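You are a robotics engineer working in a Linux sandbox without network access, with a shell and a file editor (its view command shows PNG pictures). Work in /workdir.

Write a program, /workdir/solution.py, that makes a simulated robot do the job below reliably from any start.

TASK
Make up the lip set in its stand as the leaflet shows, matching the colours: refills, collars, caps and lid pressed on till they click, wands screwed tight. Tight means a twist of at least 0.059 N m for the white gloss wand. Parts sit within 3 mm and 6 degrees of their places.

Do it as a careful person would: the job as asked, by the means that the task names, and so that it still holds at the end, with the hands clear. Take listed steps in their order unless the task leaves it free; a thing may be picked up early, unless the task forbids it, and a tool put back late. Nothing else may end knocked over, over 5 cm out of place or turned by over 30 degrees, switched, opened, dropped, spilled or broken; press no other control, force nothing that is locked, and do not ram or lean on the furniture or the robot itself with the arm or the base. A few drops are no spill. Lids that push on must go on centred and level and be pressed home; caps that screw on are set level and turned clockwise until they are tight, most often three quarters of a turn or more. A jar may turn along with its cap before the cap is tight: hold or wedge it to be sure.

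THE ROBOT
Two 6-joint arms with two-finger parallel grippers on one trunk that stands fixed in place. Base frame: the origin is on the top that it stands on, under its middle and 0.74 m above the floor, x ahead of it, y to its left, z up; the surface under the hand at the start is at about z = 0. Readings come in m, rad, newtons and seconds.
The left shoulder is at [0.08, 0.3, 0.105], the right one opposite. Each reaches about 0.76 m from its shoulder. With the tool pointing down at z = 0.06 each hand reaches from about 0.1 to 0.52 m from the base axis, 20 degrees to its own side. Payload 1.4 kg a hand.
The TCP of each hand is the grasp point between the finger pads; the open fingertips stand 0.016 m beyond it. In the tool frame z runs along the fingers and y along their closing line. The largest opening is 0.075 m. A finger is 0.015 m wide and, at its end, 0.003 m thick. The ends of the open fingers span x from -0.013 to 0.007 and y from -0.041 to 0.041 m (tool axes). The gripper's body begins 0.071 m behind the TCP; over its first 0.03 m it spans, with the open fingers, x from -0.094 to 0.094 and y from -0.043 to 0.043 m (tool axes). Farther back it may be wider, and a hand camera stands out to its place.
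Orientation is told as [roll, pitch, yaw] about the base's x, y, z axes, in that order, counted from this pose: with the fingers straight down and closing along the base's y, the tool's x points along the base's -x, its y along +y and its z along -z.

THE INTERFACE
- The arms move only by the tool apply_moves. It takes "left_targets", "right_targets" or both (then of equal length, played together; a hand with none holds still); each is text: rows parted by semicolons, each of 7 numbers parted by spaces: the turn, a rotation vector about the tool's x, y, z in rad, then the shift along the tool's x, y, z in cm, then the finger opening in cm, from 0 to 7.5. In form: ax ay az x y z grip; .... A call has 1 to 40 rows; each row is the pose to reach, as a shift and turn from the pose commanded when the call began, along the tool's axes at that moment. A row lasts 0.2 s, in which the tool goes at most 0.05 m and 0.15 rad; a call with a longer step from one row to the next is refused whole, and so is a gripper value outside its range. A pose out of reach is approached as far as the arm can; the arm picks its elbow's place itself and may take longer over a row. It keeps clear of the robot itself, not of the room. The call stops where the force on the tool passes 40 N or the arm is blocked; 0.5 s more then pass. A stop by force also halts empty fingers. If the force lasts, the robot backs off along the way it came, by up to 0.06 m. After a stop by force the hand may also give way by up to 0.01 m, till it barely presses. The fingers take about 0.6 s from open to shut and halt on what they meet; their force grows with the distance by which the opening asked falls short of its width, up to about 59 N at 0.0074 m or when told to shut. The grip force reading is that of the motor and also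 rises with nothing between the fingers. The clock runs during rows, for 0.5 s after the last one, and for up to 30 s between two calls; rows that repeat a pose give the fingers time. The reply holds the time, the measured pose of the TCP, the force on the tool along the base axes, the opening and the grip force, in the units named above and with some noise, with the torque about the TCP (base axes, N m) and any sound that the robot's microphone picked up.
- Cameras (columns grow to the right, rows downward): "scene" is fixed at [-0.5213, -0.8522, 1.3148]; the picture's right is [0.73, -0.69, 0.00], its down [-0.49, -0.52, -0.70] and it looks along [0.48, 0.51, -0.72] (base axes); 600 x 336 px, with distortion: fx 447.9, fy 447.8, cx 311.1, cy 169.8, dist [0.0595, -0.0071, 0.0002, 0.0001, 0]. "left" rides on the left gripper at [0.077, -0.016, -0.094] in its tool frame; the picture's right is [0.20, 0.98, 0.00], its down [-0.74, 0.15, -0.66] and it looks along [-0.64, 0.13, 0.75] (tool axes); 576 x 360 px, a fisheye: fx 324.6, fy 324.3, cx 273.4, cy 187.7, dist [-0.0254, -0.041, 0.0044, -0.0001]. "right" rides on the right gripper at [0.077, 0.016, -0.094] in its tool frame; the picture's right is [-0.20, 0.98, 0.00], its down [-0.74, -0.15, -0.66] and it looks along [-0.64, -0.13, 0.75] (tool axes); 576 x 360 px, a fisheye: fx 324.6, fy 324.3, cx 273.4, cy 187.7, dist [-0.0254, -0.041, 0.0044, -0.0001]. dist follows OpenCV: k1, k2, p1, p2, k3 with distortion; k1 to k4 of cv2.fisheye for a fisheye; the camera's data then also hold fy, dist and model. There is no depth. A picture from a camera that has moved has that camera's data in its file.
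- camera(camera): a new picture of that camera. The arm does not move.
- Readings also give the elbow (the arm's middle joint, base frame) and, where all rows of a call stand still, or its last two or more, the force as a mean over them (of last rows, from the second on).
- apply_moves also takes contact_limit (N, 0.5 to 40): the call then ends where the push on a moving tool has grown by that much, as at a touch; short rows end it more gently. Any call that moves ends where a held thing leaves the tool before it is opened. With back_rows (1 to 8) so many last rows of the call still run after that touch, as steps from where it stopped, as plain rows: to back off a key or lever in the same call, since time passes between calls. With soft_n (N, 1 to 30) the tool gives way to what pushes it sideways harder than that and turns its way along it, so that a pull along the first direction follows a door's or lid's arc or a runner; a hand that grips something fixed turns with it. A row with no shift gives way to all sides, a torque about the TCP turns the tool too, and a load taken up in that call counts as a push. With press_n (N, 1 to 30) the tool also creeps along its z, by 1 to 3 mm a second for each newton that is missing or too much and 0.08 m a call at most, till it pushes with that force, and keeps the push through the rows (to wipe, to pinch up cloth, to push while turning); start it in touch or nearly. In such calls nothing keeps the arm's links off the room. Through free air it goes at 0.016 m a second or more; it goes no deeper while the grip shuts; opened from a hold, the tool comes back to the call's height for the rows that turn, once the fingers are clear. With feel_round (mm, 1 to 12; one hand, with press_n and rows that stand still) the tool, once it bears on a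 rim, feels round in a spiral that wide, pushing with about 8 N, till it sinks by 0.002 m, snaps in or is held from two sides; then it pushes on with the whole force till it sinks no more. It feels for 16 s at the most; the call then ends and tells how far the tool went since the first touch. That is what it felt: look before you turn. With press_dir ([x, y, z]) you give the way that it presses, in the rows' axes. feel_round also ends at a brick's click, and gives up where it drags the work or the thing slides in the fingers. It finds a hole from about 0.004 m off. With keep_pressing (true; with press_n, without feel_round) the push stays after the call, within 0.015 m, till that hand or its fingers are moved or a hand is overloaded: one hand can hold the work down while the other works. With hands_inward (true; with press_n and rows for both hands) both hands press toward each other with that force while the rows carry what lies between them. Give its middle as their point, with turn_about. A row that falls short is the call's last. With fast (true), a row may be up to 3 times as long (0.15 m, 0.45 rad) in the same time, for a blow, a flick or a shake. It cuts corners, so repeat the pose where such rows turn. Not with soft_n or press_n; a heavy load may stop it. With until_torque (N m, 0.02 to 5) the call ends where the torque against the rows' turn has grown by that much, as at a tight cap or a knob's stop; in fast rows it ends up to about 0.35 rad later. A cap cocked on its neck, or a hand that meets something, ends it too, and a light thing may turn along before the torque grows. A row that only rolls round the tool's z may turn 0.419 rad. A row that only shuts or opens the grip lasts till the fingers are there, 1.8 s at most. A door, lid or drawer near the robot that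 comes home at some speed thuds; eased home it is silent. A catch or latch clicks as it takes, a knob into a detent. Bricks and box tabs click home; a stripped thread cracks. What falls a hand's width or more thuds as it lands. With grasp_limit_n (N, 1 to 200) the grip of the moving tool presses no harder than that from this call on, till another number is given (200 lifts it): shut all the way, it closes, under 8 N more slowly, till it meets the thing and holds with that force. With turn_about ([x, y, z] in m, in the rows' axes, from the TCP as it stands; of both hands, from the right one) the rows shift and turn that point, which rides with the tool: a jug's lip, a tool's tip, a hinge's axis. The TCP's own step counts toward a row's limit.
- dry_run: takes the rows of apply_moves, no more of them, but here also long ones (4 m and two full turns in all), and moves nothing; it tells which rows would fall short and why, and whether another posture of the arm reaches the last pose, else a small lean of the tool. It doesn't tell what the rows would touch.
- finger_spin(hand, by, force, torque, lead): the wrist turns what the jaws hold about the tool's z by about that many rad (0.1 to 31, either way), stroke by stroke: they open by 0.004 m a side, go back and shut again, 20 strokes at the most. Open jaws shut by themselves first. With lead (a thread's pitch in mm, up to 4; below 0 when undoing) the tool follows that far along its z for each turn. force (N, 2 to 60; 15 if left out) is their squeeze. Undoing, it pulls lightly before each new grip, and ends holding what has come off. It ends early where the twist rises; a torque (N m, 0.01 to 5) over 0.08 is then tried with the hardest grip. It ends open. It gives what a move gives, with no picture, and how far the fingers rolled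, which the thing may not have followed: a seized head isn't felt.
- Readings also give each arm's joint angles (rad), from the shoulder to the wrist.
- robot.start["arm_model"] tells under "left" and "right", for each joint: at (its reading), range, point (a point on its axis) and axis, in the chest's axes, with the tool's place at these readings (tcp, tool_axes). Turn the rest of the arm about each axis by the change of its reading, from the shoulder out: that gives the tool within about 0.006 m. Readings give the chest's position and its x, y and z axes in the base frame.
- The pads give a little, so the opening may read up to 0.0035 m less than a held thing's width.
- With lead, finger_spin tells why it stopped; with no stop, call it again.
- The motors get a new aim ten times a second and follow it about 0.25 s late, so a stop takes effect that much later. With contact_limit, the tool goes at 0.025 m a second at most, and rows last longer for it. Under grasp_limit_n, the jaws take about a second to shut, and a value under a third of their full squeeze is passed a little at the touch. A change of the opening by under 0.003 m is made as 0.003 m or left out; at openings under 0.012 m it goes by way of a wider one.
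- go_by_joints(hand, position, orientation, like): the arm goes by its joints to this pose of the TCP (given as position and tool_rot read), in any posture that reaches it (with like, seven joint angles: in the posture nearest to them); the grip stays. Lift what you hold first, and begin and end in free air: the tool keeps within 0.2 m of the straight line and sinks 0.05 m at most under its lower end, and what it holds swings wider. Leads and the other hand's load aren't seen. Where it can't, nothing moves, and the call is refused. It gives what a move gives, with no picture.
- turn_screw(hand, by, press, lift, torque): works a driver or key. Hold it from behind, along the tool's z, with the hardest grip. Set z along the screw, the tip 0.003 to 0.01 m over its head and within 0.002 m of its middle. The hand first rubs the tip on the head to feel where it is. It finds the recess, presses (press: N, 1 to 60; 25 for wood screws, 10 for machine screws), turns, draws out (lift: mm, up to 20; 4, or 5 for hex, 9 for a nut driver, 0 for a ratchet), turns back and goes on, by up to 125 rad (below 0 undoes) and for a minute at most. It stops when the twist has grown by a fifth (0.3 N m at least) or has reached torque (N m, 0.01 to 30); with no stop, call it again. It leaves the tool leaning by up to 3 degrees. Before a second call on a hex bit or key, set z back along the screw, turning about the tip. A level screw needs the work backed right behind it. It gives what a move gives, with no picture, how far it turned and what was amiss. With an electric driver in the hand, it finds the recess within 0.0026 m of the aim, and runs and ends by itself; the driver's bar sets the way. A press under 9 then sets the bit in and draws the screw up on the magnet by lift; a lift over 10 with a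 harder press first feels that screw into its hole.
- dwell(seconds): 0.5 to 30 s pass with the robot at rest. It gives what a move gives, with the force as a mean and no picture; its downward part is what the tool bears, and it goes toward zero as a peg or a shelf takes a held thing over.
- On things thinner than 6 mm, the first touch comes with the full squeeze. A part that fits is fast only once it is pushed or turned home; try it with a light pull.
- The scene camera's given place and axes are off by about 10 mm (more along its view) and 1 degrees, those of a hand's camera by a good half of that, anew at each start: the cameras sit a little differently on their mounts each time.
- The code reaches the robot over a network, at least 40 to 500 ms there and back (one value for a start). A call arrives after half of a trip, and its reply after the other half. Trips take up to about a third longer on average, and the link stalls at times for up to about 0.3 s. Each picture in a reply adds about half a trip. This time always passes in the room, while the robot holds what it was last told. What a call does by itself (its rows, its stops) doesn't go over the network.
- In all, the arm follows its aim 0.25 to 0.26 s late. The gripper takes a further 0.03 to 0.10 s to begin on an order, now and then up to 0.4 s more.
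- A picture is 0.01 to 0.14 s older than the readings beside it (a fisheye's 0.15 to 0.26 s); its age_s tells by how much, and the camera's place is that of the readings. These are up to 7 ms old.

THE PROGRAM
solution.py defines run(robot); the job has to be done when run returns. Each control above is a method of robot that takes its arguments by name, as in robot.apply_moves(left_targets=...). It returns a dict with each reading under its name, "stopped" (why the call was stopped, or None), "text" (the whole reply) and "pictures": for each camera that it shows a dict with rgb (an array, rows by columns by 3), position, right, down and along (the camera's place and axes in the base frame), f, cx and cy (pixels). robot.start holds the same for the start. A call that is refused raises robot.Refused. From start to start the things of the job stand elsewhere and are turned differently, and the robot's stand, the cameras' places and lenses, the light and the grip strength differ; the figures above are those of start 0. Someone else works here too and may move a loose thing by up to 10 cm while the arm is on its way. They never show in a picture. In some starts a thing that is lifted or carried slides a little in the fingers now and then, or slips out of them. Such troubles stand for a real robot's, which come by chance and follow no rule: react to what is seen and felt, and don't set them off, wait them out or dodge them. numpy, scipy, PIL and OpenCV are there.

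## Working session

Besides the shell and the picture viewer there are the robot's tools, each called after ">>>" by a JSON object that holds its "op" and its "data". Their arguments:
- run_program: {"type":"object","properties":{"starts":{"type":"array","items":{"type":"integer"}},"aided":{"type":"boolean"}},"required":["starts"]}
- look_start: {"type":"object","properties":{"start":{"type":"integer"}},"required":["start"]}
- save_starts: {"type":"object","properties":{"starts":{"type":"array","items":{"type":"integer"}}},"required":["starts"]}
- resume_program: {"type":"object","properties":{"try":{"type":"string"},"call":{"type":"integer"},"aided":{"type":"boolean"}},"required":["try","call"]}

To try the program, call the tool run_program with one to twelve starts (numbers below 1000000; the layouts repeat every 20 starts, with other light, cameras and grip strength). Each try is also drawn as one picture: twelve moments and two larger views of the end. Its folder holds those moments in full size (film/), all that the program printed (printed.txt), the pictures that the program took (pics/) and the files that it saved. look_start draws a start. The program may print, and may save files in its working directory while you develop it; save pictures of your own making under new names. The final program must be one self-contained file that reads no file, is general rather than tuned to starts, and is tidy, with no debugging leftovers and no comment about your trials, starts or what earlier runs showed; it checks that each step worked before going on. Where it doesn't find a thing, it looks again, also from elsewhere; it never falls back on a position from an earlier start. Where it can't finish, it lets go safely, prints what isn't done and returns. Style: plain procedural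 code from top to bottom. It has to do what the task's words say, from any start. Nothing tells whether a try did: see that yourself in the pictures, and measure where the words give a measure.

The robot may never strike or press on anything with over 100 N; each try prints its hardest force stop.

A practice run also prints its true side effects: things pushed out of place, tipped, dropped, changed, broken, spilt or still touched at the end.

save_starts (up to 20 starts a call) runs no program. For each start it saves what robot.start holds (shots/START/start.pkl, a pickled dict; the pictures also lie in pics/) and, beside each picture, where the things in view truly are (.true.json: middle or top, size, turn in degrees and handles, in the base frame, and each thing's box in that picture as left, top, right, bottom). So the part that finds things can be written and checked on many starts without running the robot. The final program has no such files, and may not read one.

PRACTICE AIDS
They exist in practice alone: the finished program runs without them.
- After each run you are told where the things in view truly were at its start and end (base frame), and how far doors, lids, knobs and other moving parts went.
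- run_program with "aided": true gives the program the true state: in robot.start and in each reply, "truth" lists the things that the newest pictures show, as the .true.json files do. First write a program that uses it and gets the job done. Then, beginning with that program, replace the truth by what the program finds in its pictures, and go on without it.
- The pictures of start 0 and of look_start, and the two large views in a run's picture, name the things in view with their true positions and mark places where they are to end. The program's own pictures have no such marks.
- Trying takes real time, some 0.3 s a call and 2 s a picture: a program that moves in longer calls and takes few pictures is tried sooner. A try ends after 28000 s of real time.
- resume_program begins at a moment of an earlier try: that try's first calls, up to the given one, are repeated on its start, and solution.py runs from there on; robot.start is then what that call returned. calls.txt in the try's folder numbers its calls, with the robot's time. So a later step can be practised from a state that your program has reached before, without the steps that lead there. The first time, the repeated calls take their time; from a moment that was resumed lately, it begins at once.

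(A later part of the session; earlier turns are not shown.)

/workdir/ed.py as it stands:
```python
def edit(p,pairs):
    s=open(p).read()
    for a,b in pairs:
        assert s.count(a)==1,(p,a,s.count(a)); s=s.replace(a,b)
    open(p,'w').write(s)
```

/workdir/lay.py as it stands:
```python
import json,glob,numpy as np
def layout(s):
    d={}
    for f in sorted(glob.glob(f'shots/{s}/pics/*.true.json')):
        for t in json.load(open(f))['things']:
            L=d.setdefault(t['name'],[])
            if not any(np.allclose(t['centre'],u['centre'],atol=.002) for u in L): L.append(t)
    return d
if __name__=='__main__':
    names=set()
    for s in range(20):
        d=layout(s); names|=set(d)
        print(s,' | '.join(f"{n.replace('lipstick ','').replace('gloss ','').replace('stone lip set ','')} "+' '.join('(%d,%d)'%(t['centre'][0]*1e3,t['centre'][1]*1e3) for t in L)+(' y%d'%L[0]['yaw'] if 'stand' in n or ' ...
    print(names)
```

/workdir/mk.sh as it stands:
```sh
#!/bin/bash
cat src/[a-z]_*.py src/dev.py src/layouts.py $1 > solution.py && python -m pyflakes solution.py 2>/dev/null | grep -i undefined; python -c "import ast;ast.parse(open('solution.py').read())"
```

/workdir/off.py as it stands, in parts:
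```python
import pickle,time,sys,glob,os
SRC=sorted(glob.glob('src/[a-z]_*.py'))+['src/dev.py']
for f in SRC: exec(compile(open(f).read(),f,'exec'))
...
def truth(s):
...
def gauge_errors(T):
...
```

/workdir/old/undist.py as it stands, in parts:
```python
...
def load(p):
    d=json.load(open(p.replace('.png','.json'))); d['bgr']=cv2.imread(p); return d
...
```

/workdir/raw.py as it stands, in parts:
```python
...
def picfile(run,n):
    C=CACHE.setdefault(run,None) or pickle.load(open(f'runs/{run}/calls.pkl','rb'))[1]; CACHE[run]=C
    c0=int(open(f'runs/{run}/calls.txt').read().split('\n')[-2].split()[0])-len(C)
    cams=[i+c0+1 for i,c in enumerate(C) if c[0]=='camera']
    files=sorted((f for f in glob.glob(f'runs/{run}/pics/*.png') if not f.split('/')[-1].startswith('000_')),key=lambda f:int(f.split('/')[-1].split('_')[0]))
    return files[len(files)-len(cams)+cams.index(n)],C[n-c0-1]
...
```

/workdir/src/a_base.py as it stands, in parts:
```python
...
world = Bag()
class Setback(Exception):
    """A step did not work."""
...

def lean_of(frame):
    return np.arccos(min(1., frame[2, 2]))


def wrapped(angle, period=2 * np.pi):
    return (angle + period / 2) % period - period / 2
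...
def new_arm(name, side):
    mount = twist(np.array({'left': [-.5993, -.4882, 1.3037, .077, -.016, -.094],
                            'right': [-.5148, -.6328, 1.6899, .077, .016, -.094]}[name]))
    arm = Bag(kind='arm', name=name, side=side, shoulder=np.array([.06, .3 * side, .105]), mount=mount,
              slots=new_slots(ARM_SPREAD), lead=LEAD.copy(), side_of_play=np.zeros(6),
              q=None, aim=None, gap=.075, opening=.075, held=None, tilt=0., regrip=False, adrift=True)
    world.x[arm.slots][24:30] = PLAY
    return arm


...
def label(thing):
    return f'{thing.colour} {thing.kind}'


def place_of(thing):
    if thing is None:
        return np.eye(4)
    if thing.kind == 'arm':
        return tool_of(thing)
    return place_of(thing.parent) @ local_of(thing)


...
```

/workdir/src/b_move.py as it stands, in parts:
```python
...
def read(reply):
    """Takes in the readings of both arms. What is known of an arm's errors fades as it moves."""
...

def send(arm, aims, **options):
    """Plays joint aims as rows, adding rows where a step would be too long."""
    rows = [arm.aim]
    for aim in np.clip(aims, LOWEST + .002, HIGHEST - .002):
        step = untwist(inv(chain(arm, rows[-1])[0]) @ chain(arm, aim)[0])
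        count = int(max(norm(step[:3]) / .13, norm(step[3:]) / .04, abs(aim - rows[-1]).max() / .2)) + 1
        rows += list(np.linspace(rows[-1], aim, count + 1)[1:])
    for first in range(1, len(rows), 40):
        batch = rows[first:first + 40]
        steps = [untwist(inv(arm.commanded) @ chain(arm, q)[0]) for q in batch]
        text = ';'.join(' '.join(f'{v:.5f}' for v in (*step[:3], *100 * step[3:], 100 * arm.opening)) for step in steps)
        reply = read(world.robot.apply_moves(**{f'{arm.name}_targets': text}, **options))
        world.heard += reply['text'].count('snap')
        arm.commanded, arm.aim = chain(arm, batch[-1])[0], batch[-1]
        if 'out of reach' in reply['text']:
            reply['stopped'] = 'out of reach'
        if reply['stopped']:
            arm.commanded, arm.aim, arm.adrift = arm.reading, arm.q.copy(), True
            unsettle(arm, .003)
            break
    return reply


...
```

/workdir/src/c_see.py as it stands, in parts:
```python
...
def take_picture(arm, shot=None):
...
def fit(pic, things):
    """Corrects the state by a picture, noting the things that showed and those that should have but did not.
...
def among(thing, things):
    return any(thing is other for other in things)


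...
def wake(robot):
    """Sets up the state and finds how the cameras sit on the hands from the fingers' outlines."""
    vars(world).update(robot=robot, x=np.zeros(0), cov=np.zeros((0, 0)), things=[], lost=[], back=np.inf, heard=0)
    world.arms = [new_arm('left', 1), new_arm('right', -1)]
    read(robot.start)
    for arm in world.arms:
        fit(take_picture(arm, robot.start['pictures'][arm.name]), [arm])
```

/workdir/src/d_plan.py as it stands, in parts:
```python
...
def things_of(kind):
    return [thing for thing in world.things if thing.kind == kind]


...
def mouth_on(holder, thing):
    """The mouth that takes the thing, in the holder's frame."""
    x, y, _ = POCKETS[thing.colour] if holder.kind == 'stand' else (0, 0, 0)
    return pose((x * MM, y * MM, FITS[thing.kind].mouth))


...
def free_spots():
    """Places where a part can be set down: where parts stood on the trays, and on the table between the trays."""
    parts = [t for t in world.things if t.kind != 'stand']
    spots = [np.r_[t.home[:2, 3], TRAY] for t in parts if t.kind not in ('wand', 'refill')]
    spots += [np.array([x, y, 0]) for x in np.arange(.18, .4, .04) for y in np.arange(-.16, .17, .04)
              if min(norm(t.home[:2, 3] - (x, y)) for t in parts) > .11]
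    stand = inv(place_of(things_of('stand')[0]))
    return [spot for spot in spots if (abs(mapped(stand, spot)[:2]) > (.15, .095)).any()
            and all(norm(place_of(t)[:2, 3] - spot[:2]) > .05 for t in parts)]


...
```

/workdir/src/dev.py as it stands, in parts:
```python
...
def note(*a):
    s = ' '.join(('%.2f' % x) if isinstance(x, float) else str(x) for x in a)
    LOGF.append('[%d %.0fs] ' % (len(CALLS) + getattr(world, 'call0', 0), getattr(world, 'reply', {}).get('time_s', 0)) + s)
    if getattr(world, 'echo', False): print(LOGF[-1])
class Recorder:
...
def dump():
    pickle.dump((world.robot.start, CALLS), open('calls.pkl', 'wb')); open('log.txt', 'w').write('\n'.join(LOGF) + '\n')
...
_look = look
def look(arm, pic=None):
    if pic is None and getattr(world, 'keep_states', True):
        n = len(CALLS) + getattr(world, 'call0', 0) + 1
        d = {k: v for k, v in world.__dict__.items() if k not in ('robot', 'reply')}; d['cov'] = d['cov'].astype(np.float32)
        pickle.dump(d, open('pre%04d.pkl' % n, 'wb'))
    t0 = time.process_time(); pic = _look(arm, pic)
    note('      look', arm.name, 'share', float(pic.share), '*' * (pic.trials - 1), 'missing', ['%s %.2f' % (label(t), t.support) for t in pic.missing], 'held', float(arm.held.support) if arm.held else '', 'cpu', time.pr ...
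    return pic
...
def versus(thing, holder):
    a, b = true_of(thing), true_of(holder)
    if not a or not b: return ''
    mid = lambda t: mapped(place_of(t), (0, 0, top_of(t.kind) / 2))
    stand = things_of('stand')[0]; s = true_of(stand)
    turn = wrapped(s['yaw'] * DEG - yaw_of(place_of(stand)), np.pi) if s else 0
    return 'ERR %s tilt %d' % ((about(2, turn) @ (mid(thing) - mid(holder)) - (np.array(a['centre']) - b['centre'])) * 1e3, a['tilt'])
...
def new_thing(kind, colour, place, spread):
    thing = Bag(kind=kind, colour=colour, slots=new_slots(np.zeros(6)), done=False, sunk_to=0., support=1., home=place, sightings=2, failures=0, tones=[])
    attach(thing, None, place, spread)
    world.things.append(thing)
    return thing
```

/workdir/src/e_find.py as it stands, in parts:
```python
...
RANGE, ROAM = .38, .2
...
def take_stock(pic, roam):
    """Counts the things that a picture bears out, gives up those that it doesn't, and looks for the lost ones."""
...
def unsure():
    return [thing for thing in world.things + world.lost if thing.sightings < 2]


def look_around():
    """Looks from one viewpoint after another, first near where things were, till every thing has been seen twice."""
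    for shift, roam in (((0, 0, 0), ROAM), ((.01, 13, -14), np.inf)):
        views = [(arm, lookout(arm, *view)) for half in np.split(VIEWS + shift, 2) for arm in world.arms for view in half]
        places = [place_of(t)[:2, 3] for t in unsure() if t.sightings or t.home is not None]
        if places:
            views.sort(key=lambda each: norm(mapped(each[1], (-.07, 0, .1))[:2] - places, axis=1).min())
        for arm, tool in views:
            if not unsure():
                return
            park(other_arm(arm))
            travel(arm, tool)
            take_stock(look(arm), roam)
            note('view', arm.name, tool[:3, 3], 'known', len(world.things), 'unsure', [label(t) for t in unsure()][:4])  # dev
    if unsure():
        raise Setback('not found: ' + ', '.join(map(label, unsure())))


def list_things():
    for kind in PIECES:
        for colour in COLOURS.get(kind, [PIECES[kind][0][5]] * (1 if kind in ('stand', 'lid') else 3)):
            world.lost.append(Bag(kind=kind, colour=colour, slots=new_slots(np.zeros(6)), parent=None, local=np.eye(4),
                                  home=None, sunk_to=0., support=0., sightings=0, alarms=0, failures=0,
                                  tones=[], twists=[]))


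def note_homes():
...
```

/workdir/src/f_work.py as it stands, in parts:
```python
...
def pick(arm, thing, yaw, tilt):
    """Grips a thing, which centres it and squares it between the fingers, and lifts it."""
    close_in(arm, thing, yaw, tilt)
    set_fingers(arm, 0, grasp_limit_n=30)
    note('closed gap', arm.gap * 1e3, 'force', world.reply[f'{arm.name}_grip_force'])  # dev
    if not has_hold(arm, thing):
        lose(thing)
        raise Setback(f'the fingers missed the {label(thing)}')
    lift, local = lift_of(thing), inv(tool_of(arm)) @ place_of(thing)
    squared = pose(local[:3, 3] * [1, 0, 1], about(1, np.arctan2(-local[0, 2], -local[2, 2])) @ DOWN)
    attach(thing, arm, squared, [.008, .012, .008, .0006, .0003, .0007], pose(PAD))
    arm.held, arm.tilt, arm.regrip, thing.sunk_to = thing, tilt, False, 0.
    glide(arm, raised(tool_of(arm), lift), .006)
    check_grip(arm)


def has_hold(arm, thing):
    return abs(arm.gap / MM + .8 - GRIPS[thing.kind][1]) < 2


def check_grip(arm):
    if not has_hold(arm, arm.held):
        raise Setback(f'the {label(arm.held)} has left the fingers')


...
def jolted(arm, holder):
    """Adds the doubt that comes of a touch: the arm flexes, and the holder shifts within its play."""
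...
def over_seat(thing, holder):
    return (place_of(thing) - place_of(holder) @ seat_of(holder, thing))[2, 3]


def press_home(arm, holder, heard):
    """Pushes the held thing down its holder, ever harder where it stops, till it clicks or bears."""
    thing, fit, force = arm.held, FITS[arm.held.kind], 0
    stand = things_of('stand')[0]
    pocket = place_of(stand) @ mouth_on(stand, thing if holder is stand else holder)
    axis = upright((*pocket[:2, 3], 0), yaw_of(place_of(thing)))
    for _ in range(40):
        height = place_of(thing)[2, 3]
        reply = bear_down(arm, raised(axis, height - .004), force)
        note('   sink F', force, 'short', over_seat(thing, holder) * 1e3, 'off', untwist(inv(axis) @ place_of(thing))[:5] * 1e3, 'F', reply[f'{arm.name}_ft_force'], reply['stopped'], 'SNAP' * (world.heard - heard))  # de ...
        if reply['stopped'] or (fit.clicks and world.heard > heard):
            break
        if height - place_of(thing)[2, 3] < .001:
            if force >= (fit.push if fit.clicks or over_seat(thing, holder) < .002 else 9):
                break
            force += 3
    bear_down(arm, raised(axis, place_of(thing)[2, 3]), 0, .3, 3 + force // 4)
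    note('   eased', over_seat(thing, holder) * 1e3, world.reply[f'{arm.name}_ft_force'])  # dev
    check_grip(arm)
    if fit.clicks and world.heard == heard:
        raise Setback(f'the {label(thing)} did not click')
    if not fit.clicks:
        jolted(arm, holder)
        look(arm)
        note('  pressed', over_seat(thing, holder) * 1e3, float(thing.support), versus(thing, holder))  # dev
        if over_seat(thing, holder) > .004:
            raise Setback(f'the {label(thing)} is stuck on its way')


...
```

```bash
cd /workdir; python - <<'E'
from ed import edit
edit('src/f_work.py',[
("""    stand = things_of('stand')[0]
    pocket = place_of(stand) @ mouth_on(stand, thing if holder is stand else holder)
""","""    pocket = place_of(world.stand) @ mouth_on(world.stand, thing if holder is world.stand else holder)
"""),
("""    check_grip(arm)
    if fit.clicks and world.heard == heard:
        raise Setback(f'the {label(thing)} did not click')
    if not fit.clicks:
        jolted(arm, holder)
        look(arm)
        note('  pressed', over_seat(thing, holder) * 1e3, float(thing.support), versus(thing, holder))  # dev
        if over_seat(thing, holder) > .004:
            raise Setback(f'the {label(thing)} is stuck on its way')
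""","""    if fit.clicks:
        if world.heard == heard:
            raise Setback(f'the {label(thing)} did not click')
        return
    check_grip(arm)
    jolted(arm, holder)
    look(arm)
    note('  pressed', over_seat(thing, holder) * 1e3, float(thing.support), versus(thing, holder))  # dev
    if over_seat(thing, holder) > .004:
        raise Setback(f'the {label(thing)} is stuck on its way')
"""),
])
edit('src/d_plan.py',[("    stand = inv(place_of(things_of('stand')[0]))\n","    stand = inv(place_of(world.stand))\n")])
edit('src/e_find.py',[
("""                                  tones=[], twists=[]))
""","""                                  tones=[], twists=[]))
    world.stand = world.lost[0]
"""),
("    for shift, roam in (((0, 0, 0), ROAM), ((.01, 13, -14), np.inf)):\n","    for shift, roam in ((0, ROAM), (world.dice.uniform((0, -15, -20), (.015, 15, 20)), np.inf)):\n"),
])
edit('src/c_see.py',[
("things=[], lost=[], back=np.inf, heard=0)","things=[], lost=[], back=np.inf, heard=0,\n                       dice=np.random.default_rng(0))"),
("""    for arm in world.arms:
        fit(take_picture(arm, robot.start""","""    for arm in world.arms:
        cut_adrift(arm)
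        fit(take_picture(arm, robot.start"""),
])
edit('src/b_move.py',[
("""            arm.commanded, arm.aim, arm.adrift = arm.reading, arm.q.copy(), True
""","""            cut_adrift(arm)
"""),
("""def send(arm, aims, **options):""","""def cut_adrift(arm):
    \"\"\"Notes that the commanded pose is not known, and takes the read one for it.\"\"\"
    arm.commanded, arm.aim, arm.adrift = arm.reading, arm.q.copy(), True


def send(arm, aims, **options):"""),
])
edit('src/a_base.py',[("q=None, aim=None, gap=.075, opening=.075, held=None, tilt=0., regrip=False, adrift=True)","q=None, opening=.075, held=None, tilt=0., regrip=False)")])
edit('src/dev.py',[
("""def look(arm, pic=None):
    if pic is None""","""def look(arm, pic=None):
    global take_picture
    if pic is None"""),
("t0 = time.process_time(); pic = _look(arm, pic)\n","""t0 = time.process_time(); keep = take_picture; given = pic
    if given is not None: take_picture = lambda a: given
    try: pic = _look(arm)
    finally: take_picture = keep
"""),
("stand = things_of('stand')[0]; s","stand = world.stand; s"),
("sightings=2, failures=0, tones=[])","sightings=2, failures=0, tones=[], alarms=0, twists=[])"),
])
E
cat > e18.py <<'E'
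_run = run
def run(robot):
    try: _run(Recorder(robot))
    except Exception as e: print(repr(e)); note(traceback.format_exc())
    finally: dump()
E
cat > final.sh <<'E'
#!/bin/bash
cat src/[a-z]_*.py | grep -v '# dev$' > ${1:-solution.py}
E
chmod +x final.sh; cat > lint.py <<'E'
import ast,sys,builtins,symtable
src=open(sys.argv[1]).read(); tree=ast.parse(src); top=symtable.symtable(src,'f','exec')
defined={s.get_name() for s in top.get_symbols() if s.is_assigned() or s.is_imported() or s.is_namespace()}
used=set()
def walk(t,path):
    for s in t.get_symbols():
        n=s.get_name()
        if s.is_referenced() and (s.is_global() or t is top):
            used.add(n)
            if n not in defined and not hasattr(builtins,n): print('undefined',n,'in',path)
        if t is not top and t.get_type()=='function' and s.is_local() and not s.is_referenced() and n not in('_','.0') and not any(n in free(c) for c in t.get_children()): print('unused local',n,'in',path)
    for c in t.get_children(): walk(c,path+'.'+c.get_name())
def free(t): return {s.get_name() for s in t.get_symbols() if s.is_free()}|{n for c in t.get_children() for n in free(c)}
walk(top,'')
print('unused',sorted(defined-used-{'run'})); L=src.split('\n'); print(len(L),'lines; long:',[(i+1,len(l)) for i,l in enumerate(L) if len(l)>120])
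E
./final.sh /tmp/f.py; python lint.py /tmp/f.py; cat t11.py; cat t6.py
```

```text
unused local height in .travel
unused local x in .corners
unused local y in .corners
unused local half_x in .corners
unused local half_y in .corners
unused local z in .corners
unused local spacing in .outline
unused local p in .finger_edges
unused local gap in .gripper_solids
unused local filled in .edges_of
unused local uv in .take_picture
unused local scale in .take_picture
unused local across in .take_picture
unused local margin in .in_sight
unused local own in .in_sight
unused local k in .search.genexpr
unused local blockers in .visible_group
unused local kind in .things_of
unused local holder in .surroundings
unused local around in .surroundings
unused local points in .pose_cost
unused local tilt in .best_yaws
unused local stand in .free_spots
unused local mouth in .plan
unused local parent in .parts_on
unused local colour in .parts_on
unused local on in .colour_points
unused local beside in .colour_points
unused local radius in .colour_points
unused local z in .colour_points
unused local radius in .colour_match
unused local kind in .sort_colours
unused local tones in .discover
unused local foot in .discover
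unused local middle in .note_homes
unused local spot in .watch
unused local length in .slip_in
unused local way in .slip_in
unused local caught in .slip_in
unused ['fixed_edges', 'lean_of', 'solids']
1727 lines; long: [(476, 121), (567, 122), (581, 121), (739, 123), (745, 125), (763, 126), (809, 122), (898, 143), (920, 127), (932, 133), (934, 131), (972, 134), (1010, 126), (1022, 131), (1026, 125), (1042, 130), (1114, 133), (1147, 134), (1157, 125), (1158, 131), (1219, 122), (1255, 122)]
exec(open('off.py').read())
for s in [int(a) for a in sys.argv[1:]] or STARTS:
    T=truth(s); gen=ordered_pics(s,[5,2,1,12,9,8,3,4,6,10,11,13]); list_things(); out=[]; t0=time.time()
    for i,pic in gen:
        look(pic.arm,pic); before=list(world.things)
        take_stock(pic); weak=[label(t)+'%.2f'%t.support for t in before if t.sightings==1 and not among(t,world.things) or among(t,pic.missing)]
        out.append('%d(%.1f%s)%s'%(len(world.things),pic.share,'*'*(pic.trials-1),weak or ''))
        if not world.lost and all(t.sightings>1 for t in world.things): break
    E,g=gauge_errors(T)
    print(s,' '.join(out),'| lost',[label(t) for t in world.lost],'once',[label(t) for t in world.things if t.sightings<2],'gauge %.0f max %.1f'%(g*1e3,max(d for t,d in E)*1e3),[(label(t),round(d*1e3)) for t,d in E if d>.008],'%.0fs'%(time.time()-t0))
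exec(open('off.py').read())
st=pickle.load(open('runs/010_start20/calls.pkl','rb'))[0]
for s in (map(int,sys.argv[1:]) if sys.argv[1:] else range(20)):
    world.__dict__.update(x=np.zeros(0), cov=np.zeros((0, 0)), things=[]); world.arms=[new_arm('left',1),new_arm('right',-1)]; read(st); seed(s); note_fixtures(); row=[]; t0=time.time(); last=None
    for kind,colour in jobs():
        t=part_for(kind,colour); h=holder_for(kind,colour); txt=''
        while True:
            try: m=plan(t,h)
            except Setback: txt+='XXX'; break
            txt+='%s%d:%.0f'%(m.arm.name[0],round(m.tilt/DEG),m.cost)
            if m.spot is None: break
            txt+='>'; attach(t,None,upright(m.spot,m.put_yaw),np.zeros(6)); t.sunk_to=0
        attach(t,h,raised(mouth_on(h,t),-FITS[kind].depth),np.zeros(6)); t.done=True
        row.append((kind[:3]+' ')*(kind!=last)+txt); last=kind
    print(s,' '.join(row),'%.0fs'%(time.time()-t0))
```

```bash
cd /workdir; python - <<'E'
from ed import edit
edit('src/a_base.py',[("""def lean_of(frame):
    return np.arccos(min(1., frame[2, 2]))


""","")])
E
cat > t28.py <<'E'
from off import *
for run in sys.argv[1:]:
    s=int(run.split('start')[1]); st,C=pickle.load(open(f'runs/{run}/calls.pkl','rb')); world.__dict__.clear(); wake(Bag(start=st)); list_things(); world.keep_states=False; out=[]
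    views=[int(l.split()[0][1:]) for l in open(f'runs/{run}/log.txt') if ' view ' in l]
    for i,(n,k,r) in enumerate(C[:100],1):
        if n=='camera':
            if i not in views: break
            arm=world.arms[k['camera']=='right']; shot=dict(r['pictures'][arm.name]); shot['rgb']=cv2.imread(picfile(run,i)[0])[...,::-1].copy()
            pic=look(arm,take_picture(arm,shot)); before=list(world.things); take_stock(pic,ROAM)
            weak=[label(t) for t in before if t.sightings<2 and not among(t,world.things) or among(t,pic.missing)]
            out.append('%d%s%s'%(len(world.things),'*'*(pic.trials-1),weak or ''))
            if not unsure(): break
        else:
            q=[a.q.copy() for a in world.arms]; read(r)
            for a,b in zip(world.arms,q): a.side_of_play=np.where(abs(a.q-b)>.01,np.sign(a.q-b),a.side_of_play)
    E,g=gauge_errors(truth(s))
    print(run,' '.join(out),'| unsure',[label(t) for t in unsure()],'gauge %.0f max %.1f'%(g*1e3,max(d for t,d in E)*1e3),[(label(t),round(d*1e3)) for t,d in E if d>.008],flush=True)
E
export OMP_NUM_THREADS=1 OPENBLAS_NUM_THREADS=1
python t28.py 026_start{14,17,1,2,5,6} 024_start{0,1} > o1.txt 2>&1 & python t28.py 026_start{19,7,9,10,13,15} 024_start{4,10} > o2.txt 2>&1; wait; cat o1.txt o2.txt
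```

```text
026_start14 9 10 10 10 11 11 20 20 20 21 21 21 21 21 21 21 21 21 | unsure [] gauge 8 max 2.6 []
026_start17 6 12 12 12 12 13 19 21 21 | unsure [] gauge 9 max 1.9 []
026_start1 10 12 12 12 12 12 17 20 21 21 21 21 21 21 21 21 | unsure [] gauge 15 max 1.4 []
026_start2 8 13 14 14 14 15 18 21 21 21 | unsure [] gauge 4 max 1.3 []
026_start5 9 10 10 10 12 12 17 19 21 21 21 21 21 21 21 21 | unsure [] gauge 7 max 1.1 []
026_start6 11 12 12 12 12 12 18 20 21 21 21 21 21 21 21 21 | unsure [] gauge 2 max 1.4 []
024_start0 7 13 13 13 13 13 19 21 21 | unsure [] gauge 4 max 1.2 []
024_start1 10 12 12 12 12 12 17 19 21 21 21 21 21 21 21 21 | unsure [] gauge 11 max 1.2 []
026_start19 6 12 12 12 12 13 19 20 20 21 21 21 21 21 21 21 | unsure [] gauge 6 max 0.7 []
026_start7 10 10 10 10 12 12 17 20 21 21 21 21 21 21 21 21 21 | unsure [] gauge 4 max 1.6 []
026_start9 10 12 12 12 12 13['gold lid'] 18 19 21 21 21 21 21 21 21 21 | unsure [] gauge 16 max 2.0 []
026_start10 6 14 15 15 15 16 20 21 21 | unsure [] gauge 11 max 1.6 []
026_start13 6 17 17 17 17 18 20 21 21 | unsure [] gauge 15 max 1.5 []
026_start15 8 12 12 12 12 12 17 19 20 21 21 21 21 21 21 21 | unsure ['white wand'] gauge 12 max 1.1 []
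024_start4 9 11 11 11 11 11 16 18 20 20 21 21 21 21 21 21 | unsure [] gauge 10 max 3.1 []
024_start10 6 14 15 15 15 16 20 21 21 | unsure [] gauge 11 max 1.6 []
```

```bash
cd /workdir; ./mk.sh e18.py; df -h . | tail -1; du -sh runs
```

```text
/dev/vda        252G  4.9G   77G   6% /
3.1G	runs
```

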